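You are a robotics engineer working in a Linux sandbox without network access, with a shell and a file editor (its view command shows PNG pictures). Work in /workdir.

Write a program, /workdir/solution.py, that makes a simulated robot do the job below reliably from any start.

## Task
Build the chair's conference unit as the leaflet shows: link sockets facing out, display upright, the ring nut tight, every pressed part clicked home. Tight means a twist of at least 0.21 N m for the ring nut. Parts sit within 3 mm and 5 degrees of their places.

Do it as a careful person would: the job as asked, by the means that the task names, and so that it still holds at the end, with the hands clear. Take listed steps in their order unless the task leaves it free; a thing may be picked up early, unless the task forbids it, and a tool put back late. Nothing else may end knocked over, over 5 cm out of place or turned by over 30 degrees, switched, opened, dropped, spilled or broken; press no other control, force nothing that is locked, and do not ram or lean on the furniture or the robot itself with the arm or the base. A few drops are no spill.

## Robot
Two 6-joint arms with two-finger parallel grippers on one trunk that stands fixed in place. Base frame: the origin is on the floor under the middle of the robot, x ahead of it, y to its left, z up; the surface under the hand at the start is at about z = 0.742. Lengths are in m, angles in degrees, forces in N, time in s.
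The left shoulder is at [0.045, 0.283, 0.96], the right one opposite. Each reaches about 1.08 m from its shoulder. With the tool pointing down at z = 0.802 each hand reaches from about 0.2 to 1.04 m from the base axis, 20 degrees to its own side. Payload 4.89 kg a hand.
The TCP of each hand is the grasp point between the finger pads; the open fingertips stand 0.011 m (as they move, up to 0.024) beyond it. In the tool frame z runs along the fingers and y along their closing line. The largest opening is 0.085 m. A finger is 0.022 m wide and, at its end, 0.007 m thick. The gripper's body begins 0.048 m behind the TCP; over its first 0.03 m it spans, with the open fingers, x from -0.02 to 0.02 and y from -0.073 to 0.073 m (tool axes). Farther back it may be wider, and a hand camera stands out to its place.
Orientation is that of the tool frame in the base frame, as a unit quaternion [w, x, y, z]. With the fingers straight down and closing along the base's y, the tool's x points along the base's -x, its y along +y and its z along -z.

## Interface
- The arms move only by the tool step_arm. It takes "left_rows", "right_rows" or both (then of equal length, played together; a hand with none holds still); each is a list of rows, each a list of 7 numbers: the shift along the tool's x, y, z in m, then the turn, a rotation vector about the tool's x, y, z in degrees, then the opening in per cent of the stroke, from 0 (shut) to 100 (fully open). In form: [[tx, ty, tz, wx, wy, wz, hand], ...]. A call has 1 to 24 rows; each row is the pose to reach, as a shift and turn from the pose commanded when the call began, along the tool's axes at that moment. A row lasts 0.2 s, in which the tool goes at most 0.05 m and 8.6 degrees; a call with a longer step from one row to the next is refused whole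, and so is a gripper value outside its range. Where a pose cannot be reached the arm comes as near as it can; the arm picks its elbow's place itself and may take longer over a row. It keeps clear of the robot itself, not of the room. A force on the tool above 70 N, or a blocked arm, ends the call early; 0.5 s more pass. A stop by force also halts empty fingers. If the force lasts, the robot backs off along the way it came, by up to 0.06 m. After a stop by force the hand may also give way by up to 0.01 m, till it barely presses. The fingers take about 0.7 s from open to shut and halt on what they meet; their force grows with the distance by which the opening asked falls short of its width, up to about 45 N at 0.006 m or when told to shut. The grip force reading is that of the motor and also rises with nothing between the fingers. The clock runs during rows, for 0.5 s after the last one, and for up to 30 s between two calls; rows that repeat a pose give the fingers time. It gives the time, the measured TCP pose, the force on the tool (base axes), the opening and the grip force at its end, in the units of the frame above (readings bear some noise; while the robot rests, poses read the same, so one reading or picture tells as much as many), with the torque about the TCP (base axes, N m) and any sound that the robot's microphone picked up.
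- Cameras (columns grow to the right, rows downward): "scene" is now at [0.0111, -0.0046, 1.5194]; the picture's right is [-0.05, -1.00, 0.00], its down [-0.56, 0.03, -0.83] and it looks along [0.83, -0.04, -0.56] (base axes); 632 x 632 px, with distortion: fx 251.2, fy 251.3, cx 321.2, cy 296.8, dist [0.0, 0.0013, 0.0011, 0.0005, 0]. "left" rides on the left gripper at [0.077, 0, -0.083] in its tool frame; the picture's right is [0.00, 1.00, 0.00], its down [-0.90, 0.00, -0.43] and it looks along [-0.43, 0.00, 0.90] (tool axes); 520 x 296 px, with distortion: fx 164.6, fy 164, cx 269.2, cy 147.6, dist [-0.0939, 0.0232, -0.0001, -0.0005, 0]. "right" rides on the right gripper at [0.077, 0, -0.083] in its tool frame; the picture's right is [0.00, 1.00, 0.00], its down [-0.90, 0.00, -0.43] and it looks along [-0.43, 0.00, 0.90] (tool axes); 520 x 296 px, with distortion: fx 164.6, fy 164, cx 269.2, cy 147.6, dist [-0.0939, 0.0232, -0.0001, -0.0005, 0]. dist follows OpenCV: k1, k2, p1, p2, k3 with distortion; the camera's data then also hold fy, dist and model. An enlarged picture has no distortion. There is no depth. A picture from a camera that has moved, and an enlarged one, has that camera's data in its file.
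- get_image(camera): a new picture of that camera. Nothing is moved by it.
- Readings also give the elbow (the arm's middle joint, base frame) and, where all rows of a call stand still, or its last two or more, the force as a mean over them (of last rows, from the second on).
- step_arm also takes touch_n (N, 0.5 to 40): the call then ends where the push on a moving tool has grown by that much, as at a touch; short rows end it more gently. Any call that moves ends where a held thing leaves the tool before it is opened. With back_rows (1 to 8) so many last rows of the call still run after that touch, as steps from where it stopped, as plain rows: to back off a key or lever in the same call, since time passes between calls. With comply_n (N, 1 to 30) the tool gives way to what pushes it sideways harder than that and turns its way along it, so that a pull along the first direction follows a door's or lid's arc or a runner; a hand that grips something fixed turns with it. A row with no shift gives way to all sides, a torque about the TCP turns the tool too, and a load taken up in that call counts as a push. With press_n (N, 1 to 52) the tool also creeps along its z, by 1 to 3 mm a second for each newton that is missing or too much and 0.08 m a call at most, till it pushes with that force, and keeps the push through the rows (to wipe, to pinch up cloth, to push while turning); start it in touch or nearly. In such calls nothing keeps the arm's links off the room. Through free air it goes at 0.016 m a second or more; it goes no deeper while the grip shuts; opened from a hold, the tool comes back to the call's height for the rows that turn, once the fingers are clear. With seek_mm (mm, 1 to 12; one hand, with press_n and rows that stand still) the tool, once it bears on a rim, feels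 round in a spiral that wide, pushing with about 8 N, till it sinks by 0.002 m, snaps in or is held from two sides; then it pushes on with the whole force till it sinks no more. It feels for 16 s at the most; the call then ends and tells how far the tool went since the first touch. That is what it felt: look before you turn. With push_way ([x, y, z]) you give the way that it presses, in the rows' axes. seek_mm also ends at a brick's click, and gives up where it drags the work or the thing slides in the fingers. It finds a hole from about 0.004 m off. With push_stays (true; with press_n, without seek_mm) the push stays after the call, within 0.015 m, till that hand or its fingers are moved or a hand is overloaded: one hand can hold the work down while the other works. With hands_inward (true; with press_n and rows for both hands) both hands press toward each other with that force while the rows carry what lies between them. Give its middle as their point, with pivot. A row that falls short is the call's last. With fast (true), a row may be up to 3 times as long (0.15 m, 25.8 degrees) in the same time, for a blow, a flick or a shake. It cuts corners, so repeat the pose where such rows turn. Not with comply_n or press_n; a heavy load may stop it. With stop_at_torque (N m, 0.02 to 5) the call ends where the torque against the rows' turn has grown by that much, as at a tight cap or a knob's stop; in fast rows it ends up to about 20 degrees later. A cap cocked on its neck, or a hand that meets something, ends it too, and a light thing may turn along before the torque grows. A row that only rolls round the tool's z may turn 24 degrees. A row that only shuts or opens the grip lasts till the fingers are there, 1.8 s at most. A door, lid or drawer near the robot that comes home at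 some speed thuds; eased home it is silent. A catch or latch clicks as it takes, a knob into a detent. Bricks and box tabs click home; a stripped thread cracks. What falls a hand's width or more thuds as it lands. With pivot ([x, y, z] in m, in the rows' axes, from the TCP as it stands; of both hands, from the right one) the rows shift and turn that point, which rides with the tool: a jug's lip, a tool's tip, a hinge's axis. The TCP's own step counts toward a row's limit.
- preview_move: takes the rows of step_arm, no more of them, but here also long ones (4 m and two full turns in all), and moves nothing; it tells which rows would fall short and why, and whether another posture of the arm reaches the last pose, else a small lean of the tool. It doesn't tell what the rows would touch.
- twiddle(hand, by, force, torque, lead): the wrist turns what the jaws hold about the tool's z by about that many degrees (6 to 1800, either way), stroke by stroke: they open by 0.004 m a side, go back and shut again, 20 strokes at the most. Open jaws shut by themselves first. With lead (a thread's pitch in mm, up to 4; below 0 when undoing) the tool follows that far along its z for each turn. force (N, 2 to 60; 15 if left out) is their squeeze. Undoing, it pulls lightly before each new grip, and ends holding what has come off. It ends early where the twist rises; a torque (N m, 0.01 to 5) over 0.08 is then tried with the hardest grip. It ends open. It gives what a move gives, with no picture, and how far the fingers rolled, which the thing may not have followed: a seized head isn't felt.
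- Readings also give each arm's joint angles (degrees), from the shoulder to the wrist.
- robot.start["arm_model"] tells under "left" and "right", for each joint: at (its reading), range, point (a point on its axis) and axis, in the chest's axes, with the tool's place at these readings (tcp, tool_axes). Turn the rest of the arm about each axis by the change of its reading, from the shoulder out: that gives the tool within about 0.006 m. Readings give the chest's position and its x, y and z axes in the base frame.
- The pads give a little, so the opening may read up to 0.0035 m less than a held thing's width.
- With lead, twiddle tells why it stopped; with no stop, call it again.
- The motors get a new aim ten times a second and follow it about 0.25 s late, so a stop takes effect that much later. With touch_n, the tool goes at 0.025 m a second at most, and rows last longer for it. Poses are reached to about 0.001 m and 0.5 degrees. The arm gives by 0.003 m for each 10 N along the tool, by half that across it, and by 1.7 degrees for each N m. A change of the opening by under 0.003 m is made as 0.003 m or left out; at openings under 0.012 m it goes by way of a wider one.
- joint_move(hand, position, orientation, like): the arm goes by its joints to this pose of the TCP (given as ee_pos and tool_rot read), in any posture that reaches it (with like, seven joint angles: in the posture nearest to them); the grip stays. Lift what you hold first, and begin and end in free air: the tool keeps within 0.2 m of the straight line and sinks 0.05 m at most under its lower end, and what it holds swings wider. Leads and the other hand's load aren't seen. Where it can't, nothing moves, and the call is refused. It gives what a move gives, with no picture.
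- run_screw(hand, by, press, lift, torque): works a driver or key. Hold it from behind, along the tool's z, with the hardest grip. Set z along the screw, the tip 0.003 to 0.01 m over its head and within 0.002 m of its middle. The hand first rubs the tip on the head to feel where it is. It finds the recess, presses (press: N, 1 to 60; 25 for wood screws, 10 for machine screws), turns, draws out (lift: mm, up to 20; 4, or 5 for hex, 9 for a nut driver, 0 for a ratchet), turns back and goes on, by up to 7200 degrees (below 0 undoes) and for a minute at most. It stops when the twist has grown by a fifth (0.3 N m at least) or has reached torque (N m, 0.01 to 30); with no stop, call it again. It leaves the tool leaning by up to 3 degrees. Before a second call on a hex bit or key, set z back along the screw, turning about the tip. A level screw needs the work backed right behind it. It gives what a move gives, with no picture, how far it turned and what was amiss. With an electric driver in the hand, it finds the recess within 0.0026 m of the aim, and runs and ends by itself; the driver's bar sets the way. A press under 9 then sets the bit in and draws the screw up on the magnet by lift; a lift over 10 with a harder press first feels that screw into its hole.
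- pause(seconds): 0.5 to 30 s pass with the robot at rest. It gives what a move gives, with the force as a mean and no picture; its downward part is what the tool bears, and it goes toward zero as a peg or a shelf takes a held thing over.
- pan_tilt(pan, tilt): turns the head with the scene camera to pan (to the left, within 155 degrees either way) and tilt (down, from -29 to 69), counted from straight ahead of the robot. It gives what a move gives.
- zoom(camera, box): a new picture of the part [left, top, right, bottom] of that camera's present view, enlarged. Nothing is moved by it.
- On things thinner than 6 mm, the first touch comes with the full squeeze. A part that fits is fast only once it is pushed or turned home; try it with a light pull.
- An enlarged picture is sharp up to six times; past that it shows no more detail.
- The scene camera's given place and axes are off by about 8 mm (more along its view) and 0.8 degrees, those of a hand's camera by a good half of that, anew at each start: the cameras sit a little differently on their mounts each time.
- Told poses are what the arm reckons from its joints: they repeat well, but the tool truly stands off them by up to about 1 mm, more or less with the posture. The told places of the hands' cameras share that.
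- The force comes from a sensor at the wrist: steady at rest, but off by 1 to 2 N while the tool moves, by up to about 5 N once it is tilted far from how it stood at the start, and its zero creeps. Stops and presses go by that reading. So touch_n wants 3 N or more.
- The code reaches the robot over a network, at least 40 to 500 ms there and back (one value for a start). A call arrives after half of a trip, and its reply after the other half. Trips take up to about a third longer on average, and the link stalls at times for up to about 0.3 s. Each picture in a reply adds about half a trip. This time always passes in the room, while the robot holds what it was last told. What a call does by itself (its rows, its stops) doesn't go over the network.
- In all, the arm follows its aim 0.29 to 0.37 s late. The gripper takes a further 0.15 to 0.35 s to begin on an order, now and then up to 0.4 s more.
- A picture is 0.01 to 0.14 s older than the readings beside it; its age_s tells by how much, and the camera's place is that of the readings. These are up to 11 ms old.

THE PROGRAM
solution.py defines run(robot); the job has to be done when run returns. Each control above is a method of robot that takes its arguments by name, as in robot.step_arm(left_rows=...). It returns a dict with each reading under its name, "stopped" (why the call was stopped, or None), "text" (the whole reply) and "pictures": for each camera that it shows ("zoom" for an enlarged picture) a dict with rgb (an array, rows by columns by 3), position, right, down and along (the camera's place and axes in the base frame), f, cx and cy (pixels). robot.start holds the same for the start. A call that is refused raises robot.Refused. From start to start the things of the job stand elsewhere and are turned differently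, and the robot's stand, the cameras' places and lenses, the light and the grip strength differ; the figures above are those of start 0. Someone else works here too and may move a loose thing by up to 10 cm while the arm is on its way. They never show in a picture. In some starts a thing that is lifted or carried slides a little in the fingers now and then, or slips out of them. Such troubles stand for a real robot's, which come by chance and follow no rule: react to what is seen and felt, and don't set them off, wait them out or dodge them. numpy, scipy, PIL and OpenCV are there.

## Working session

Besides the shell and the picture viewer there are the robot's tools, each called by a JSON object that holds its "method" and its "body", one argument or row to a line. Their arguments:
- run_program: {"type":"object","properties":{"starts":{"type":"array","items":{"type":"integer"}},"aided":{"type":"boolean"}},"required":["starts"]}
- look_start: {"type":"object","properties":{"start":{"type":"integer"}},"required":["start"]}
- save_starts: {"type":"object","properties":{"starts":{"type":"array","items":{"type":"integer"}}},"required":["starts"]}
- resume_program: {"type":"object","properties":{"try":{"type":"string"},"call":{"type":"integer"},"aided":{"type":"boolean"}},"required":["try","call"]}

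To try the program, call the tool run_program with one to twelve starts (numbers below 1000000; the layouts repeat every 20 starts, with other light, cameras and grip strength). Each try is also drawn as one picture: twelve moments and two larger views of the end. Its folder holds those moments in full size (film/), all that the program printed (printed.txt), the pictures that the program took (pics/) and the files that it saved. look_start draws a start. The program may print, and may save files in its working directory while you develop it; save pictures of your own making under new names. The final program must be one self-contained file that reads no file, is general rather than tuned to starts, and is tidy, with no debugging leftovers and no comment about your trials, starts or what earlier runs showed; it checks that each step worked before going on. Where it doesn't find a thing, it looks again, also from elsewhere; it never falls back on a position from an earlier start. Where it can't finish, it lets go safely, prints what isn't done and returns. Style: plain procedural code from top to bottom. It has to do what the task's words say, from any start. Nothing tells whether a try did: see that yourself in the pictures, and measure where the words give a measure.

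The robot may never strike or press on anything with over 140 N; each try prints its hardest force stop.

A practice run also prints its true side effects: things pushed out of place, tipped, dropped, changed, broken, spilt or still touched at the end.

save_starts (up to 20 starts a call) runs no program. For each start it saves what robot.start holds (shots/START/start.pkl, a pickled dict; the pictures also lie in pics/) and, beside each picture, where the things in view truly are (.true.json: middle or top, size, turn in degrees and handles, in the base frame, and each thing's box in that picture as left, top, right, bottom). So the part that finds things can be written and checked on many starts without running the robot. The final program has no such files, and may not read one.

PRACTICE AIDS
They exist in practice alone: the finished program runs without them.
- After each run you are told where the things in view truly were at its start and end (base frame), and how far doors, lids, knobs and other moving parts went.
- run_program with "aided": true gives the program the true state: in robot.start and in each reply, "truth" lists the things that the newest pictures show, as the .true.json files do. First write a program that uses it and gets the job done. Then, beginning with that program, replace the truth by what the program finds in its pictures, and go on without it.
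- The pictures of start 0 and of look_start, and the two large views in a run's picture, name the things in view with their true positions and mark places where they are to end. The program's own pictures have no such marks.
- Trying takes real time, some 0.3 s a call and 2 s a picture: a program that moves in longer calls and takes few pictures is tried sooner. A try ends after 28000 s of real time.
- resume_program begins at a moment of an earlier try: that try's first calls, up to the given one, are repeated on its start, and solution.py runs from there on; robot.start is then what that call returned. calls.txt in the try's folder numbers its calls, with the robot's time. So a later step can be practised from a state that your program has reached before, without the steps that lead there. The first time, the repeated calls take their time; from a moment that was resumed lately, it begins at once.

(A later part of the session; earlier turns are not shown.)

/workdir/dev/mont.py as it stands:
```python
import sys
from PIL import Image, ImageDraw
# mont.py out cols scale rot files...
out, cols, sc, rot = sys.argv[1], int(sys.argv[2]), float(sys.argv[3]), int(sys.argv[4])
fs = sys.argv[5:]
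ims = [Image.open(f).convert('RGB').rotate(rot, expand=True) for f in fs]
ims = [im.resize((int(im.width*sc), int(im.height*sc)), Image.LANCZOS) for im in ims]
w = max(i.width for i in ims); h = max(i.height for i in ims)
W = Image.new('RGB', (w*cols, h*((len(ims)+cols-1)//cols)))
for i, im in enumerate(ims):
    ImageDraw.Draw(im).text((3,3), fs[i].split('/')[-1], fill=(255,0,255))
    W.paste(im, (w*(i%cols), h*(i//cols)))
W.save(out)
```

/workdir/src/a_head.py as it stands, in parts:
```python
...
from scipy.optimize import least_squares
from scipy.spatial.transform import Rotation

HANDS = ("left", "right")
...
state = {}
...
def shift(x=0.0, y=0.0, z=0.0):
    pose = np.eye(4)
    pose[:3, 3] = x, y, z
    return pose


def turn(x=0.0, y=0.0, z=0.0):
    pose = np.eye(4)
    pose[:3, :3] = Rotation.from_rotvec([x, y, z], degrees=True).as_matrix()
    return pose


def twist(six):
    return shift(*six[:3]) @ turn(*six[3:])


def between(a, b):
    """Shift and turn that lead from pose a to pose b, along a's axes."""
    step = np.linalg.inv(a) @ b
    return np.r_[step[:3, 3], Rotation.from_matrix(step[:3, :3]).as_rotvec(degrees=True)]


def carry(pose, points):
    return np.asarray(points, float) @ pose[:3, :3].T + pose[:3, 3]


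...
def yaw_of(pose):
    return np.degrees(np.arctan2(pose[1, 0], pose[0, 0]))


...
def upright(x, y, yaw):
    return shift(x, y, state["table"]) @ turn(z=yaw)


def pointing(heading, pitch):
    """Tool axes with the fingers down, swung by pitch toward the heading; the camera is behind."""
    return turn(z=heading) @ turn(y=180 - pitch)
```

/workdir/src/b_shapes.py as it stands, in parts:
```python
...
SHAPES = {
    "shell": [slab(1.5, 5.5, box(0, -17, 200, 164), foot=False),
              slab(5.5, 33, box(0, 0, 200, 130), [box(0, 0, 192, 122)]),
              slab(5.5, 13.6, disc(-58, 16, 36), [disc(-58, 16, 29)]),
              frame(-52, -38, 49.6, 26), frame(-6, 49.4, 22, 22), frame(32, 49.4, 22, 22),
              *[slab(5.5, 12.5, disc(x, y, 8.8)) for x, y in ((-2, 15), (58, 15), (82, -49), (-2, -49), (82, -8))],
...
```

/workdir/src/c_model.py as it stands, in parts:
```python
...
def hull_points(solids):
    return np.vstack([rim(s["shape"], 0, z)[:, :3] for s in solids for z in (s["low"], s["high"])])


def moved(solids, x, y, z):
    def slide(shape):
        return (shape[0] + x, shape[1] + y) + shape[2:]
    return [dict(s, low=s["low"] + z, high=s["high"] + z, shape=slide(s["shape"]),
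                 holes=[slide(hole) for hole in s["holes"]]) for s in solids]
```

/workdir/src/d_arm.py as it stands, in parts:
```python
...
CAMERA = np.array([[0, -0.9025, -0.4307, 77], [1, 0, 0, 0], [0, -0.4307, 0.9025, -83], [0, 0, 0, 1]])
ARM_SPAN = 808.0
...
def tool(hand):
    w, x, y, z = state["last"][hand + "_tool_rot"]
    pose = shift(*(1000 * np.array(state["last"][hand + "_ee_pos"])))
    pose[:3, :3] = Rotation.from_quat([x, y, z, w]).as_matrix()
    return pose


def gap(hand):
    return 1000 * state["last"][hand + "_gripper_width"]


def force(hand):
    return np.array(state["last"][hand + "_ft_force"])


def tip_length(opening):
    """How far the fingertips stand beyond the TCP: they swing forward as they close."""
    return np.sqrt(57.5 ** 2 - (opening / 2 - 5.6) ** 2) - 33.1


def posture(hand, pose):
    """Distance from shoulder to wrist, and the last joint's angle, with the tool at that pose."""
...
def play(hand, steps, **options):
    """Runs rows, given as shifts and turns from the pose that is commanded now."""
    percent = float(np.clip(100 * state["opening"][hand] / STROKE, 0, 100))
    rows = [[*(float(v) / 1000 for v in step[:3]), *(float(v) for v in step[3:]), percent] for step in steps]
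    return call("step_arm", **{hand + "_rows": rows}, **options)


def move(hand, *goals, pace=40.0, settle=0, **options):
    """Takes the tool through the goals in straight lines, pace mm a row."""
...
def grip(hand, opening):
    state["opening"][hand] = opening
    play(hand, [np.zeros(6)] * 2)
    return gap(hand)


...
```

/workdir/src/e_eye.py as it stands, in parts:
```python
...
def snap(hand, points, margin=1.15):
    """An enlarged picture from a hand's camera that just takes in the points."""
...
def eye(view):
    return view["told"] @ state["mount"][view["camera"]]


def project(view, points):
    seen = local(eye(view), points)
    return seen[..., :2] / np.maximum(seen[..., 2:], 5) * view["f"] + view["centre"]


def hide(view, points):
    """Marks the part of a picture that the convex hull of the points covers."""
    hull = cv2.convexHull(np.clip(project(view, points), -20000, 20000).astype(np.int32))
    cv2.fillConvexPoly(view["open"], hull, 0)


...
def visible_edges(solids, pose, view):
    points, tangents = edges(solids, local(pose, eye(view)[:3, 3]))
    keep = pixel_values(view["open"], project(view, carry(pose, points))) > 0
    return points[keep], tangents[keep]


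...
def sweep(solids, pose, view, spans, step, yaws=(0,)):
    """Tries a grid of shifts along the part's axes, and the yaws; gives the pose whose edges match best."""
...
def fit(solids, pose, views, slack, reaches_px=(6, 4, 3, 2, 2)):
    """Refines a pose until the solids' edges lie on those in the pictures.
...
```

View /workdir/pics/m.png

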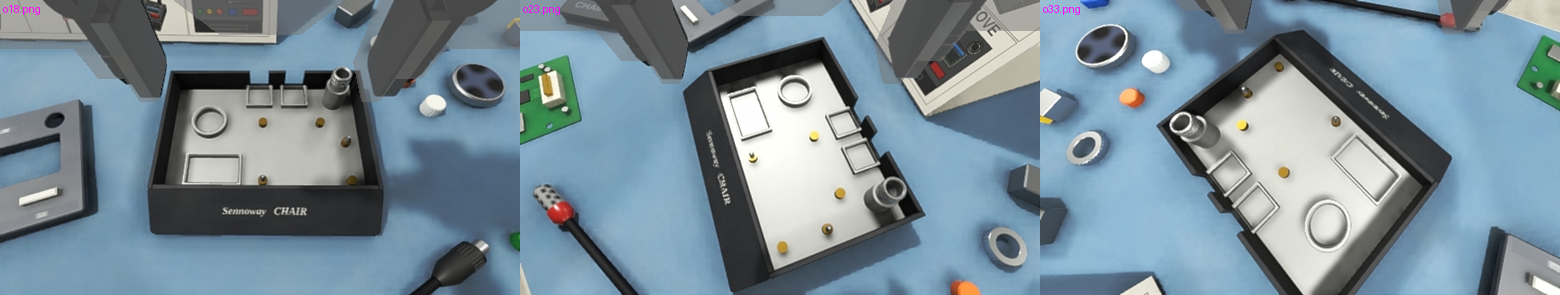

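```bash
cd /workdir; sed -i 's/^from scipy.spatial.transform import Rotation/from scipy.optimize import least_squares\nfrom scipy.spatial.transform import Rotation/' src/a_head.py
cat > dev/x_common.py <<'EOF'
import pickle, time, os
np.set_printoptions(precision=2, suppress=True, linewidth=200)
TN = {"unit shell": "shell", "steel ballast": "ballast", "main board": "board", "link socket block": "socket", "loudspeaker driver": "driver",
      "top cover": "cover", "display module": "display", "ring nut": "nut", "speaker grille": "grille", "green vote key": "green key",
      "yellow vote key": "yellow key", "orange vote key": "orange key", "blue priority key": "blue key", "red talk key": "red key", "volume knob": "knob",
      "short gooseneck": "gooseneck", "foam windshield": "foam"}
def true_poses():
    out = {}
    for t in state["last"].get("truth", []):
        n = TN.get(t["name"], t["name"])
        p = shift(1000 * t["centre"][0], 1000 * t["centre"][1], 1000 * t["foot_top_z"][0]) @ turn(z=t["yaw"])
        if n == "shell": p = p @ shift(y=16.7)
        if n == "socket":
            p = p @ shift(y=-2.5); n = "socket 2" if "socket 1" in out else "socket 1"
        out[n] = p
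    return out
def begin(robot):
    state.update(robot=robot, last=dict(robot.start), table=742.0, mount={c: np.eye(4) for c in HANDS + ("scene",)},
                 opening={h: 1000 * robot.start[h + "_gripper_width"] for h in HANDS}, where={}, built=[],
                 shoulder={h: 1000 * (np.array(robot.start["chest position"]) + robot.start["arm_model"][h]["point"][0]) for h in HANDS})
def say(hand, tag, r=None):
    extra = ''
    if r is not None:
        known = ('time_s', 'left_', 'right_', 'chest', 'head pan', 'left joints', 'right joints')
        extra = ' | '.join(l for l in r['text'].split('\n') if not l.startswith(known))
    print('  %-14s t=%.1f' % (tag, state['last']['time_s']), 'F', force(hand), 'T', state['last'][hand + '_wrist_torque'], 'gap %.1f' % gap(hand), 'gf', state['last'][hand + '_grip_force'], extra)
def dump():
    pickle.dump({k: v for k, v in state.items() if k not in ('robot', 'last')}, open('state_%d.pkl' % state['last']['time_s'], 'wb'))
def overlay(view, items, tag):
    im = cv2.resize(view['rgb'], None, fx=2, fy=2, interpolation=cv2.INTER_CUBIC)
    for (solids, pose), col in zip(items, ((0, 255, 0), (255, 0, 255), (255, 255, 0))):
        pts, _ = visible_edges(solids, pose, view)
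        for u, v in project(view, carry(pose, pts)): cv2.circle(im, (int((u * 2 + .5) * 16), int((v * 2 + .5) * 16)), 14, col, -1, cv2.LINE_AA, 4)
    state['n'] = state.get('n', 0) + 1
    cv2.imwrite('o_%04d_%s.jpg' % (state['last']['time_s'], tag.replace(' ', '')), im[::-1, ::-1, ::-1])
EOF
cat > src/f_calib.py <<'EOF'
def azimuth_to(hand, point):
    way = point[:2] - state["shoulder"][hand][:2]
    return np.degrees(np.arctan2(way[1], way[0]))


def viewpoint(hand, target, heading, pitch, distance):
    """A tool pose from which the camera sees the target clear of the fingers, drawn in until it is reached."""
    pose = pointing(heading, pitch)
    pose[:3, 3] = target - carry(pose @ CAMERA, [0, -0.2 * distance, distance])
    inward = state["shoulder"][hand] - pose[:3, 3]
    inward = 5 * np.r_[inward[:2], 0] / np.linalg.norm(inward[:2])
    while posture(hand, pose)[0] > ARM_SPAN - 10:
        pose = shift(*inward) @ pose
    return pose


def calibrate(hand):
    """Finds how the camera sits on the hand, and the shell's pose, from views that must agree."""
    solids, shell = SHAPES["shell"], state["where"]["shell"]
    ahead = azimuth_to(hand, shell[:3, 3])
    sightings = []
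    for heading, pitch, distance in ((0, 0, 250), (80, 0, 250), (0, 28, 270), (-80, 0, 250), (0, -18, 250)):
        move(hand, viewpoint(hand, shell[:3, 3], ahead + heading, pitch, distance), settle=2)
        view = snap(hand, carry(shell, hull_points(solids)))
        pose = sweep(solids, shell, view, (21, 21, 12), 3, (-3, 0, 3))
        pose, share = fit(solids, pose, [view], [8, 8, 8, 2, 2, 3], (4, 3, 2, 2, 2))
        print('  cal', between(shell, pose), share)
        if share > 0.7:
            points, _ = visible_edges(solids, pose, view)
            sightings.append((view, points, project(view, carry(pose, points))))

    def misfit(x):
        state["mount"][hand] = twist(x[:6])
        pose = shell @ shift(*x[6:9]) @ turn(z=x[9])
        errors = [(project(view, carry(pose, points)) - pixels).ravel() * 3 / np.sqrt(len(points))
                  for view, points, pixels in sightings]
        return np.concatenate(errors + [x / [6, 6, 10, 0.6, 0.6, 0.6, 50, 50, 20, 20]])

    x = least_squares(misfit, np.zeros(10)).x
    r = misfit(x)
    state["where"]["shell"] = shell @ shift(*x[6:9]) @ turn(z=x[9])
    print('CAL', hand, x, 'rms px', np.sqrt((r[:-10] ** 2).sum() / 9 / len(sightings)), state["where"]["shell"][:3, 3], yaw_of(state["where"]["shell"]))


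EOF
cat > dev/x_ops.py <<'EOF'
GRASP = {"driver": (0, 0, 45, 12), "ballast": (0, 0, 48, 7.5), "socket": (0, 0, 22, 7.5), "board": (0, 21, 28, 11.6), "display": (0, 0, 76, 3),
         "cover": (-17.5, 14, 36, 6), "grille": (0, 0, 53.3, 7.5), "nut": (0, 0, 29, 1.5), "knob": (0, 0, 19.8, 2), "red key": (0, 0, 44, 1.5),
         "blue key": (0, 0, 23.8, 1.5), "orange key": (0, 0, 16.7, 1.5), "yellow key": (0, 0, 16.7, 1.5), "green key": (0, 0, 16.7, 1.5), "foam": (0, 0, 25, 12)}
PLACE = {"driver": (-58, 16, 5.5), "ballast": (-52, -38, 5.5), "socket 1": (-6, 49.4, 5.5), "socket 2": (32, 49.4, 5.5), "board": (40, -17, 12.5),
         "display": (40, 4, 23.6), "cover": (0, 0, 25), "grille": (-58, 16, 30), "nut": (74, 44, 37), "knob": (-8, 46, 37), "red key": (64, -41, 37),
         "blue key": (14, -41, 37), "orange key": (-24, -41, 37), "yellow key": (-52, -41, 37), "green key": (-80, -41, 37)}
ROUND = ("driver", "grille", "nut", "knob", "orange key", "yellow key", "green key", "foam")
def kind(n): return "socket" if n.startswith("socket") else n
def unit():
    s = list(SHAPES["shell"])
    for n in state["built"]: s += moved(SHAPES[kind(n)], *PLACE[n])
    return s
def grasp_pose(n, pitch):
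    x, y, w, low = GRASP[kind(n)]
    s = 11 * np.sin(np.radians(pitch))
    ahead = {"socket": -1.5, "cover": 0}.get(kind(n), s)
    return shift(x, y + ahead, low + s) @ pointing(90, pitch) @ shift(z=-tip_length(w))
def park(hand):
    s = 1 if hand == 'left' else -1
    t = tool(hand)
    move(hand, shift(z=max(0, 900 - t[2, 3])) @ t, shift(560, s * 480, 1000) @ pointing(0, 0))
def pick(hand, n, pitch, heading=None):
    solids, p = SHAPES[kind(n)], state["where"][n]
    if n in ROUND:
        p = upright(p[0, 3], p[1, 3], (azimuth_to(hand, p[:3, 3]) if heading is None else heading) - 90)
    g = grasp_pose(n, pitch); w = GRASP[kind(n)][2]
    state["opening"][hand] = min(85, w + 12)
    t = tool(hand); top = p @ shift(y=-20, z=110 if n == 'cover' else 70) @ g
    print('PICK', n, hand, pitch, 'span', posture(hand, p @ g))
    move(hand, shift(z=max(0, top[2, 3] - t[2, 3])) @ t, top, settle=2)
    view = snap(hand, carry(p, hull_points(solids)), 1.5 if n != 'cover' else 1.1)
    rnd = n in ROUND
    q = sweep(solids, p, view, (6, 6, 0), 0.6, (0,) if rnd else (-2, 0, 2))
    q, share = fit(solids, q, [view], [2, 2, 0.5, 0, 0, 0 if rnd else 3])
    print('  seen', between(p, q), share); overlay(view, [(solids, q)], 'pick' + n)
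    p = q
    move(hand, p @ shift(z=30) @ g, p @ shift(z=5) @ g, settle=1)
    r = move(hand, p @ g, pace=2.5, settle=1, touch_n=5); say(hand, 'down', r)
    print('  at', between(p @ g, tool(hand)))
    grip(hand, 0); say(hand, 'shut')
    held = np.linalg.inv(tool(hand)) @ p
    r = move(hand, shift(z=20) @ tool(hand), shift(z=70) @ tool(hand), pace=20); say(hand, 'lifted', r)
    return held
def hover(hand, n, held, height, spin=0, err=(0, 0, 0)):
    solids = SHAPES[kind(n)]
    place = shift(*PLACE[n]) @ turn(z=spin)
    shell = state["where"]["shell"]
    up = shell @ place @ shift(z=70 - PLACE[n][2]) @ np.linalg.inv(held)
    goal = shell @ place @ shift(z=height) @ np.linalg.inv(held)
    print('HOVER', n, 'span', posture(hand, goal))
    move(hand, up, settle=1); r = move(hand, goal, pace=20, settle=2); say(hand, 'hover', r)
    view = snap(hand, carry(tool(hand) @ held, hull_points(solids)), 1.3)
    q, share = fit(solids, view['tool'] @ held, [view], [1.5, 1.5, 1.5, 2, 0.5, 0 if n in ROUND else 1], (10, 6, 4, 3, 2, 2))
    print('  in hand', between(view['tool'] @ held, q), share); overlay(view, [(solids, q)], 'hand' + n)
    held = np.linalg.inv(view['tool']) @ q
    view = snap(hand, carry(shell, hull_points(SHAPES['shell'])), 1.0)
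    hide(view, carry(view['tool'] @ held, hull_points(solids) * 1.05))
    q, share = fit(unit(), shell, [view], [2, 2, 1, 0.1, 0.1, 1], (4, 3, 2, 2))
    print('  shell', between(shell, q), share); overlay(view, [(unit(), q)], 'shell' + n)
    state["where"]["shell"] = q
    return held, q @ place @ shift(err[0], err[1], 0) @ turn(z=err[2])
def where(hand, held, seat, tag, r=None):
    print('  %s part-seat' % tag, between(seat, tool(hand) @ held)); say(hand, tag, r)
def lower(hand, held, seat, start, end=-1.5, touch=4):
    inv = np.linalg.inv(held)
    move(hand, seat @ shift(z=start) @ inv, pace=10, settle=1); where(hand, held, seat, 'start')
    r = move(hand, seat @ shift(z=end) @ inv, pace=1.0, touch_n=touch); where(hand, held, seat, 'touch', r)
    return r
def press(hand, held, seat, n, rows=8, **kw):
    r = play(hand, [np.zeros(6)] * rows, press_n=n, push_way=[float(v) for v in -tool(hand)[2, :3]], **kw); where(hand, held, seat, 'press%d' % n, r)
    return r
def release(hand, n, extra=6):
    grip(hand, min(85, GRASP[kind(n)][2] + extra)); say(hand, 'open')
    r = move(hand, shift(z=15) @ tool(hand), shift(z=65) @ tool(hand), pace=15, settle=1); say(hand, 'up', r)
def check(hand, n):
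    shell = state["where"]["shell"]; solids = SHAPES[kind(n)]
    p = shell @ shift(*PLACE[n])
    view = snap(hand, carry(shell, hull_points(SHAPES['shell'])), 1.0)
    shell2, share = fit(unit(), shell, [view], [2, 2, 1, 0.1, 0.1, 1], (4, 3, 2, 2))
    p = shell2 @ shift(*PLACE[n]); state["where"]["shell"] = shell2
    view = snap(hand, carry(p, hull_points(solids)), 1.5)
    q = sweep(solids, p, view, (2, 2, 8), 0.5)
    q, s2 = fit(solids, q, [view], [1, 1, 3, 1, 1, 0 if n in ROUND else 2])
    print('  CHECK shell', between(shell, shell2), share, 'part', between(p, q), s2); overlay(view, [(solids, q)], 'check' + n)
    tp = true_poses()
    if 'shell' in tp:
        for k in tp:
            if kind(k) == kind(n): print('  TRUE', k, between(tp['shell'] @ shift(*PLACE[n]), tp[k]))
    state["built"].append(n); dump()
EOF
cat > dev/x1.py <<'EOF'
def run(robot):
    begin(robot)
    state['where'] = true_poses()
    park('right'); calibrate('left'); park('left'); calibrate('right'); dump()
    for n, pitch, entry in (('driver', 30, 8), ('ballast', 15, 6), ('socket 1', 10, 6), ('socket 2', 25, 6)):
        held = pick('right', n, pitch)
        held, seat = hover('right', n, held, 32)
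        lower('right', held, seat, entry + 4)
        press('right', held, seat, 10); press('right', held, seat, 25)
        release('right', n); check('right', n)
    park('right')
    for n, pitch, entry in (('board', 10, 10), ('display', 10, 7)):
        held = pick('left', n, pitch)
        held, seat = hover('left', n, held, 32)
        lower('left', held, seat, entry + 4)
        press('left', held, seat, 10); press('left', held, seat, 25)
        if n == 'display': press('left', held, seat, 45)
        release('left', n); check('left', n)
EOF
cat > dev/mk.sh <<'EOF'
#!/bin/bash
cd /workdir; cat src/a_head.py src/b_shapes.py src/c_model.py src/d_arm.py src/e_eye.py src/f_calib.py dev/x_common.py dev/x_ops.py "$@" > solution.py; python3 -m py_compile solution.py
EOF
chmod +x dev/mk.sh; dev/mk.sh dev/x1.py
```

```text
(no output)
```

{"method": "run_program", "body": {
  "starts": [0],
  "aided": true
}}

```text
start 0: the program ran to its end; ended at 223 s after 132 calls; force stops 0; side effects: none; picture: runs/006_start0/film.png
truly, at the start (base frame, m): unit shell middle [0.84, 0.028, 0.768], turned -115.0 degrees; steel ballast middle [0.975, -0.168, 0.753], turned -73.0 degrees; main board middle [0.691, 0.267, 0.751], turned -108.0 degrees; link socket block middle [0.887, -0.222, 0.752], turned -95.0 degrees; link socket block middle [0.85, -0.329, 0.752], turned -107.0 degrees; loudspeaker driver middle [1.014, -0.321, 0.757], turned -77.0 degrees; top cover middle [0.93, 0.293, 0.753], turned -97.0 degrees; display module middle [0.807, 0.339, 0.749], turned -60.0 degrees; ring nut middle [0.908, -0.165, 0.747], turned -98.0 degrees; speaker grille middle [0.813, -0.223, 0.749], turned -92.0 degrees; green vote key middle [0.666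, -0.138, 0.748], turned -123.0 degrees; yellow vote key middle [0.707, -0.211, 0.748], turned -105.0 degrees; orange vote key middle [0.853, -0.159, 0.748], turned -126.0 degrees; blue priority key middle [0.759, -0.286, 0.748], turned -59.0 degrees; red talk key middle [0.677, -0.347, 0.748], turned -142.0 degrees; volume knob middle [0.81, -0.16, 0.75], turned -130.0 degrees
truly, at the end (base frame, m): unit shell middle [0.841, 0.028, 0.768], turned -115.0 degrees; steel ballast middle [0.842, 0.083, 0.759], turned -115.0 degrees; main board middle [0.823, -0.007, 0.764], turned -115.0 degrees; link socket block middle [0.905, 0.005, 0.758], turned -116.0 degrees; link socket block middle [0.889, -0.029, 0.758], turned -115.0 degrees; loudspeaker driver middle [0.895, 0.067, 0.763], turned -113.0 degrees; top cover middle [0.93, 0.293, 0.753], turned -97.0 degrees; display module middle [0.842, -0.016, 0.774], turned -115.0 degrees; ring nut middle [0.908, -0.165, 0.747], turned -98.0 degrees; speaker grille middle [0.813, -0.223, 0.749], turned -92.0 degrees; green vote key middle [0.666, -0.138, 0.748], turned -123.0 degrees; yellow vote key middle [0.707, -0.211, 0.748], turned -105.0 degrees; orange vote key middle [0.853, -0.159, 0.748], turned -126.0 degrees; blue priority key middle [0.759, -0.286, 0.748], turned -59.0 degrees; red talk key middle [0.677, -0.347, 0.748], turned -142.0 degrees; volume knob middle [0.81, -0.16, 0.75], turned -130.0 degrees
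3, 0.09, -0.01] gap 28.1 gf 44.4 
  press25 part-seat [-1.03 -0.27 -0.13  0.02  0.33 -0.01]
  press25        t=186.1 F [-8.1  6.9 24.3] T [0.02, 0.09, 0.02] gap 28.1 gf 44.5 
  open           t=188.5 F [-0.3  0.2  0.5] T [-0.05, -0.04, 0.01] gap 33.6 gf 0.1 
  up             t=190.6 F [-0.2 -0.2 -0.1] T [0.0, -0.02, 0.0] gap 33.6 gf 0.2 
  CHECK shell [ 0.11 -0.11  0.14  0.01  0.01 -0.04] 0.6515873015873016 part [ 0.12  0.65  0.27 -0.17 -0.03 -0.03] 0.8978260869565218
  TRUE board [0.72 0.53 0.5  0.   0.   0.  ]
PICK display left 10 span (np.float64(606.2767838667132), np.float64(-27.075818136373005))
  seen [-0.65  0.51 -0.07  0.   -0.    0.35] 0.9732620320855615
  down           t=198.4 F [-0.3  0.1  0. ] T [-0.04, -0.04, -0.02] gap 85.3 gf 0.0 
  at [ 0.02  0.12 -0.18 -0.12 -0.5   0.09]
  shut           t=200.7 F [-0.5  0.3  0. ] T [-0.07, -0.07, -0.01] gap 76.0 gf 44.2 
  lifted         t=202.4 F [-0.4  0.4 -0.2] T [-0.08, -0.05, -0.03] gap 76.0 gf 43.4 
HOVER display span (np.float64(745.8423425007247), np.float64(4.619650330589209))
  hover          t=206.5 F [-0.8 -0.1  0. ] T [0.0, -0.1, 0.03] gap 76.0 gf 44.0 
  in hand [-1.36 -0.99 -0.32  0.31  0.1   0.08] 0.946969696969697
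  shell [ 0.26  0.61  0.2   0.   -0.01  0.06] 0.6924564796905223
  start part-seat [ 0.28  0.17 10.97  0.5  -0.1  -0.49]
  start          t=208.6 F [-1.   0.   0.4] T [-0.02, -0.12, 0.02] gap 76.0 gf 44.3 
  touch part-seat [ 0.51  0.09  6.67  0.04 -0.25  0.11]
  touch          t=210.9 F [-0.2 -0.2  0.9] T [0.01, -0.06, 0.01] gap 76.0 gf 44.3 stopped in row 9 (left hand): the force on the tool changed by as much as was asked; the commanded pose now lies on the row's line, as far along as the tool got
  press10 part-seat [-0.6  -0.04  5.57  0.11 -0.01  0.13]
  press10        t=213.3 F [-3.3  3.5  9.4] T [0.05, -0.02, -0.01] gap 76.0 gf 44.2 
  press25 part-seat [-0.99 -0.26  3.67  0.37 -0.07  0.1 ]
  press25        t=215.6 F [-7.6  5.7 24.5] T [0.09, 0.09, 0.02] gap 76.0 gf 44.5 
  press45 part-seat [ -1.12   2.66 -12.53   1.29   0.02   0.08]
  press45        t=217.9 F [-4.4  3.9 36.9] T [0.06, -0.13, 0.0] gap 76.0 gf 43.2 heard: snap
  open           t=220.2 F [-0.5 -0.4  0.7] T [0.03, -0.05, 0.03] gap 82.9 gf 0.1 
  up             t=222.3 F [-0.8 -0.2  0. ] T [0.01, -0.1, 0.0] gap 82.9 gf 0.1 
  CHECK shell [-0.22 -0.3  -0.2   0.01  0.01 -0.12] 0.6061349693251534 part [-0.17 -0.05  1.09  0.31 -0.02  0.2 ] 0.888235294117647
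  TRUE display [-0.55 -1.2   1.4   0.    0.    0.  ]
```

```bash
cd /workdir; cut -c1-230 runs/006_start0/printed.txt | head -125; ls runs/006_start0
```

```text
  cal [ 1.31 -3.1   9.33 -0.62 -0.14 -0.65] 0.8139723801787165
  cal [ 3.57  0.68  9.37 -0.31 -0.61 -0.64] 0.896351575456053
  cal [ 1.41 -7.15  6.87 -0.39 -0.06 -0.67] 0.8460829493087557
  cal [-2.83 -1.63  9.5  -0.6   0.33 -0.78] 0.9066666666666666
  cal [ 2.18  0.5   7.73  0.08  0.03 -0.44] 0.7541284403669725
CAL left [ 0.24 -3.07  9.06 -0.49  0.3  -0.26  0.14  0.18  0.32 -0.27] rms px 0.31593476959377215 [855.24  20.74 742.32] -115.27103632431862
  cal [ 6.96  0.22  3.92  0.04 -0.67 -0.13] 0.8856427378964942
  cal [ 1.18  6.37  4.35 -0.12  0.2  -0.11] 0.8416666666666667
  cal [ 7.94 -0.01  0.07  0.37 -0.6  -0.34] 0.8344208809135399
  cal [ 1.93 -7.15  3.98 -0.69 -0.06 -0.04] 0.8525269262634632
  cal [ 5.49  1.25  3.46  0.37 -1.29 -0.01] 0.8438095238095238
CAL right [ 1.75  1.27  5.89 -0.38  0.57  0.15  0.21 -0.22 -0.46  0.03] rms px 0.3539067356543107 [854.95  20.65 741.86] -115.24234091668323
PICK driver right 30 span (np.float64(735.0687737901587), np.float64(-8.039221734293852))
  seen [-0.87  0.87  0.23  0.    0.   -0.  ] 0.31875
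  down           t=50.9 F [-0.1  0.1 -0.4] T [0.01, 0.06, 0.02] gap 57.1 gf 0.1 
  at [ 0.11 -0.    0.24  0.1  -0.05  0.2 ]
  shut           t=53.0 F [0.1 0.1 0. ] T [0.02, 0.1, 0.02] gap 45.2 gf 44.4 
  lifted         t=54.5 F [ 0.1  0.3 -0.1] T [-0.02, 0.12, 0.02] gap 45.2 gf 44.6 
HOVER driver span (np.float64(796.035476979506), np.float64(49.80967475104942))
  hover          t=59.2 F [ 0.3 -0.1 -0.1] T [0.05, 0.15, -0.01] gap 44.7 gf 41.8 
  in hand [-0.15 -0.56  0.42  0.94  0.15 -0.  ] 0.6160714285714286
  shell [ 0.33  0.46  0.81 -0.03 -0.02  0.03] 0.8396793587174348
  start part-seat [-0.02 -0.15 11.74  0.2  -0.12 -0.06]
  start          t=61.0 F [0.7 0.5 0.4] T [-0.02, 0.22, -0.05] gap 44.7 gf 42.2 
  touch part-seat [-0.15  0.06  0.81 -0.25  0.24  0.05]
  touch          t=64.5 F [-0.1 -0.5  3.4] T [-0.02, 0.18, -0.03] gap 44.7 gf 42.7 
  press10 part-seat [-0.31  0.14  0.63  0.01  0.21 -0.09]
  press10        t=66.8 F [-2.2 -2.  10.5] T [-0.12, 0.14, -0.07] gap 44.7 gf 42.2 
  press25 part-seat [-0.72  0.34  0.45  0.31  0.51 -0.04]
  press25        t=69.1 F [-6.7 -2.8 24.2] T [-0.13, 0.21, -0.07] gap 44.7 gf 42.1 
  open           t=71.5 F [-0.6 -1.8 -0.2] T [-0.03, 0.15, -0.04] gap 50.8 gf 0.1 
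  up             t=73.4 F [ 0.5 -0.2  0.8] T [0.08, 0.2, -0.01] gap 51.3 gf 0.0 
  CHECK shell [-0.74 -0.1  -0.23 -0.01 -0.01  0.06] 0.7996340347666971 part [-0.71 -2.2   3.42 -0.27 -0.01  0.  ] 0.6193548387096774
  TRUE driver [-0.59  0.66  0.5   0.    0.    2.  ]
PICK ballast right 15 span (np.float64(776.9542110057066), np.float64(-10.091466859856883))
  seen [-1.04  0.43 -0.26 -0.   -0.   -0.08] 0.7153846153846154
  down           t=79.9 F [-0.1  0.   0.6] T [0.0, 0.05, 0.01] gap 60.3 gf 0.0 
  at [ 0.56 -0.1   0.19 -0.09 -0.23 -0.25]
  shut           t=82.0 F [0.4 0.3 0.5] T [-0.01, 0.07, 0.0] gap 48.1 gf 44.4 
  lifted         t=83.5 F [ 0.3  0.1 -2.2] T [-0.03, 0.1, -0.01] gap 48.1 gf 44.2 
HOVER ballast span (np.float64(791.4374684752028), np.float64(51.68074577259379))
  hover          t=87.5 F [ 0.  -0.5 -1.8] T [0.09, 0.07, 0.03] gap 48.1 gf 44.2 
  in hand [ 0.45  1.29 -0.65  0.02 -0.02 -0.04] 0.6142857142857143
  shell [-0.32 -0.17  0.06  0.02  0.02  0.04] 0.6443418013856813
  start part-seat [0.29 0.28 9.6  0.32 0.08 0.  ]
  start          t=89.5 F [ 1.1 -0.1 -1.5] T [0.05, 0.23, 0.0] gap 48.1 gf 44.4 
  touch part-seat [ 0.32  0.67  4.89  0.2   0.07 -0.11]
  touch          t=92.2 F [ 0.2  0.2 -1.3] T [-0.01, 0.11, 0.01] gap 48.1 gf 44.2 stopped in row 10 (right hand): the force on the tool changed by as much as was asked; the commanded pose now lies on the row's line, as far along a
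  press10 part-seat [ 1.16  1.37  4.09  0.3   0.22 -0.23]
  press10        t=94.5 F [-2.4 -4.4  7.4] T [0.04, -0.07, -0.04] gap 48.1 gf 44.7 
  press25 part-seat [ 1.23  1.47 -1.2   0.41  0.26 -0.34]
  press25        t=96.8 F [-5.9 -7.3 24.7] T [-0.24, 0.21, -0.04] gap 48.1 gf 44.3 
  open           t=99.1 F [ 0.3 -0.2  0.9] T [0.05, 0.1, 0.02] gap 54.5 gf 0.1 
  up             t=101.1 F [0.6 0.2 0.3] T [-0.02, 0.14, -0.02] gap 54.5 gf 0.1 
  CHECK shell [-0.19  0.21 -0.17  0.    0.   -0.05] 0.6715686274509803 part [ 1.4   0.16 -0.78 -0.26 -0.05  0.08] 0.5538461538461539
  TRUE ballast [ 1.31 -0.13  0.5   0.    0.    0.  ]
PICK socket 1 right 10 span (np.float64(693.8719409941643), np.float64(9.84437233692185))
  seen [-0.33  0.98  0.03  0.    0.    0.53] 0.6956521739130435
  down           t=107.6 F [0.2 0.  0.6] T [0.02, 0.07, 0.01] gap 34.5 gf 0.1 
  at [-0.15  0.11  0.04  0.07 -0.11  0.01]
  shut           t=109.1 F [ 0.2 -0.1  0.9] T [0.01, 0.08, 0.01] gap 22.0 gf 44.8 
  lifted         t=110.8 F [ 1.2  0.1 -0.2] T [0.0, 0.22, 0.01] gap 22.0 gf 44.7 
HOVER socket 1 span (np.float64(810.5306622276139), np.float64(45.49742184929476))
  hover          t=114.4 F [-0.3  0.4  0. ] T [-0.07, 0.01, 0.01] gap 22.0 gf 44.8 
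  in hand [ 0.15  0.45  0.2   1.18 -0.02  0.05] 0.7540983606557377
  shell [ 0.41 -0.28 -0.15 -0.    0.02 -0.05] 0.7830882352941176
  start part-seat [ 0.3   0.02  9.57  0.24 -0.37 -0.15]
  start          t=116.5 F [ 0.2 -0.1  0.5] T [0.03, 0.09, 0.02] gap 22.0 gf 44.3 
  touch part-seat [-0.45  0.34  0.85 -0.01  0.16 -0.08]
  touch          t=119.9 F [0.2 0.4 1.7] T [-0.07, 0.09, 0.0] gap 22.0 gf 45.4 stopped in row 12 (right hand): the force on the tool changed by as much as was asked; the commanded pose now lies on the row's line, as far along as t
  press10 part-seat [-0.56  0.51  0.77  0.27 -0.   -0.23]
  press10        t=122.2 F [-1.5 -0.6 10.2] T [-0.17, 0.03, -0.02] gap 22.0 gf 44.6 
  press25 part-seat [-0.79  0.84  0.71  0.61  0.05  0.  ]
  press25        t=124.6 F [-7.9 -4.2 26. ] T [-0.32, 0.03, 0.07] gap 22.0 gf 44.6 
  open           t=126.7 F [-0.1 -0.3  0.2] T [0.02, 0.02, 0.01] gap 27.5 gf 0.1 
  up             t=128.6 F [1.  0.2 0.4] T [-0.03, 0.19, 0.0] gap 27.5 gf 0.1 
  CHECK shell [-0.12 -0.13  0.28  0.03  0.03  0.21] 0.7765505522514868 part [-0.58  0.04  0.93  0.25 -0.18 -0.18] 0.9043478260869565
  TRUE socket 1 [0.28 0.45 0.5  0.   0.   0.  ]
  TRUE socket 2 [326.58  91.78  -5.5    0.     0.     8.  ]
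PICK socket 2 right 25 span (np.float64(585.4564974901286), np.float64(14.791605592022135))
  seen [0.03 0.75 0.13 0.   0.   0.42] 0.8411214953271028
  down           t=135.7 F [1.1 0.3 0.9] T [-0.01, 0.26, -0.03] gap 33.6 gf 0.0 
  at [ 0.   -0.16  0.62 -0.03 -0.09  0.04]
  shut           t=137.5 F [ 0.6 -0.2  1. ] T [0.04, 0.21, 0.0] gap 22.0 gf 45.4 
  lifted         t=139.0 F [ 0.6 -0.6 -1.2] T [0.08, 0.08, 0.03] gap 22.0 gf 45.1 
HOVER socket 2 span (np.float64(740.8699743726772), np.float64(44.36880600925944))
  hover          t=143.0 F [ 0.4 -0.3  0.2] T [0.07, 0.16, 0.03] gap 22.0 gf 45.1 
  in hand [ 0.38  0.67  0.93  0.37 -0.04  0.21] 0.578125
  shell [-0.16 -0.04  0.04  0.   -0.   -0.  ] 0.7864173228346457
  start part-seat [-0.02  0.35 10.14  0.23 -0.08 -0.07]
  start          t=145.1 F [0.9 0.4 0.3] T [-0.03, 0.2, -0.04] gap 22.0 gf 45.1 
  touch part-seat [-0.03  0.7   1.24  0.21  0.03 -0.05]
  touch          t=148.2 F [2.3 0.  3.7] T [0.03, 0.08, 0.0] gap 22.0 gf 44.7 
  press10 part-seat [-0.09  0.64  1.16  0.34  0.06 -0.07]
  press10        t=150.5 F [ 1.3 -0.5 10.6] T [0.0, 0.09, -0.04] gap 22.0 gf 44.5 
  press25 part-seat [-0.21  0.72  1.11  0.56  0.11 -0.06]
  press25        t=152.8 F [-2.4 -3.  25.3] T [-0.1, 0.24, 0.0] gap 22.0 gf 44.3 
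  open           t=155.2 F [0.3 0.  0.7] T [0.01, 0.15, 0.0] gap 27.5 gf 0.3 
  up             t=157.1 F [ 0.6  0.3 -0.2] T [-0.01, 0.14, -0.02] gap 27.5 gf 0.1 
  CHECK shell [-0.05  0.09 -0.07 -0.01 -0.02 -0.05] 0.7771317829457365 part [-0.7  -0.53  1.11  0.16 -0.04 -0.07] 0.6635514018691588
  TRUE socket 1 [-37.34  -0.45   0.5    0.     0.    -1.  ]
  TRUE socket 2 [ 0.28 -0.59  0.5   0.    0.    0.  ]
PICK board left 10 span (np.float64(514.4050218259157), np.float64(16.647826128934277))
  seen [-0.07 -0.03  0.08 -0.    0.    0.08] 0.9370932754880694
  down           t=168.9 F [-0.2 -0.1  0.6] T [0.01, -0.01, 0.0] gap 40.0 gf 0.1 
  at [ 0.15 -0.46  0.08 -0.21 -0.31  0.24]
  shut           t=170.4 F [-0.1 -0.4  1.3] T [-0.02, -0.03, -0.02] gap 28.1 gf 45.0 
  lifted         t=172.2 F [-0.3  0.  -0.4] T [-0.03, -0.05, 0.0] gap 28.1 gf 45.0 
HOVER board span (np.float64(745.7941328145159), np.float64(4.8022409153352825))
  hover          t=176.2 F [-0.2  0.2  0.6] T [-0.04, 0.0, 0.0] gap 28.1 gf 44.9 
  in hand [-0.93 -0.31 -1.64  2.68  0.18 -0.05] 0.856
  shell [-0.4   0.24 -0.42  0.02  0.    0.14] 0.6083213773314203
  start part-seat [ 0.37 -0.15 13.65  0.31 -0.41 -0.31]
  start          t=178.0 F [-0.1  0.   0.2] T [0.0, -0.01, 0.0] gap 28.1 gf 45.1 
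  touch part-seat [-0.96 -0.61  2.07 -0.29  0.14 -0.02]
  touch          t=181.5 F [-0.2  0.2 -0.2] T [0.0, 0.0, -0.01] gap 28.1 gf 44.8 stopped in row 14 (left hand): the force on the tool changed by as much as was asked; the commanded pose now lies on the row's line, as far along as 
  press10 part-seat [-1.   -0.42  0.14 -0.2   0.28 -0.01]
  press10        t=183.8 F [-3.   4.2  9.2] T [0.03, 0.09, -0.01] gap 28.1 gf 44.4 
  press25 part-seat [-1.03 -0.27 -0.13  0.02  0.33 -0.01]
  press25        t=186.1 F [-8.1  6.9 24.3] T [0.02, 0.09, 0.02] gap 28.1 gf 44.5 
  open           t=188.5 F [-0.3  0.2  0.5] T [-0.05, -0.04, 0.01] gap 33.6 gf 0.1 
  up             t=190.6 F [-0.2 -0.2 -0.1] T [0.0, -0.02, 0.0] gap 33.6 gf 0.2 
  CHECK shell [ 0.11 -0.11  0.14  0.01  0.01 -0.04] 0.6515873015873016 part [ 0.12  0.65  0.27 -0.17 -0.03 -0.03] 0.8978260869565218
  TRUE board [0.72 0.53 0.5  0.   0.   0.  ]
PICK display left 10 span (np.float64(606.2767838667132), np.float64(-27.075818136373005))
calls.txt
film
film.png
o_0047_pickdriver.jpg
o_0059_handdriver.jpg
o_0059_shelldriver.jpg
o_0073_checkdriver.jpg
o_0076_pickballast.jpg
o_0087_handballast.jpg
o_0087_shellballast.jpg
o_0101_checkballast.jpg
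o_0104_picksocket1.jpg
o_0114_handsocket1.jpg
o_0114_shellsocket1.jpg
o_0128_checksocket1.jpg
o_0132_picksocket2.jpg
o_0143_handsocket2.jpg
o_0143_shellsocket2.jpg
o_0157_checksocket2.jpg
o_0165_pickboard.jpg
o_0176_handboard.jpg
o_0176_shellboard.jpg
o_0190_checkboard.jpg
o_0195_pickdisplay.jpg
o_0206_handdisplay.jpg
o_0206_shelldisplay.jpg
o_0222_checkdisplay.jpg
pics
printed.txt
solution.py
state_101.pkl
state_128.pkl
state_157.pkl
state_190.pkl
state_222.pkl
state_43.pkl
state_73.pkl
```

```bash
cd /workdir/runs/006_start0; python3 ../../dev/mont.py ../../pics/m.png 4 0.48 0 o_*pickdriver* o_*handdriver* o_*shelldriver* o_*checkdriver* o_*ballast* o_*socket2* o_*board* o_*display*
```

```text
(no output)
```

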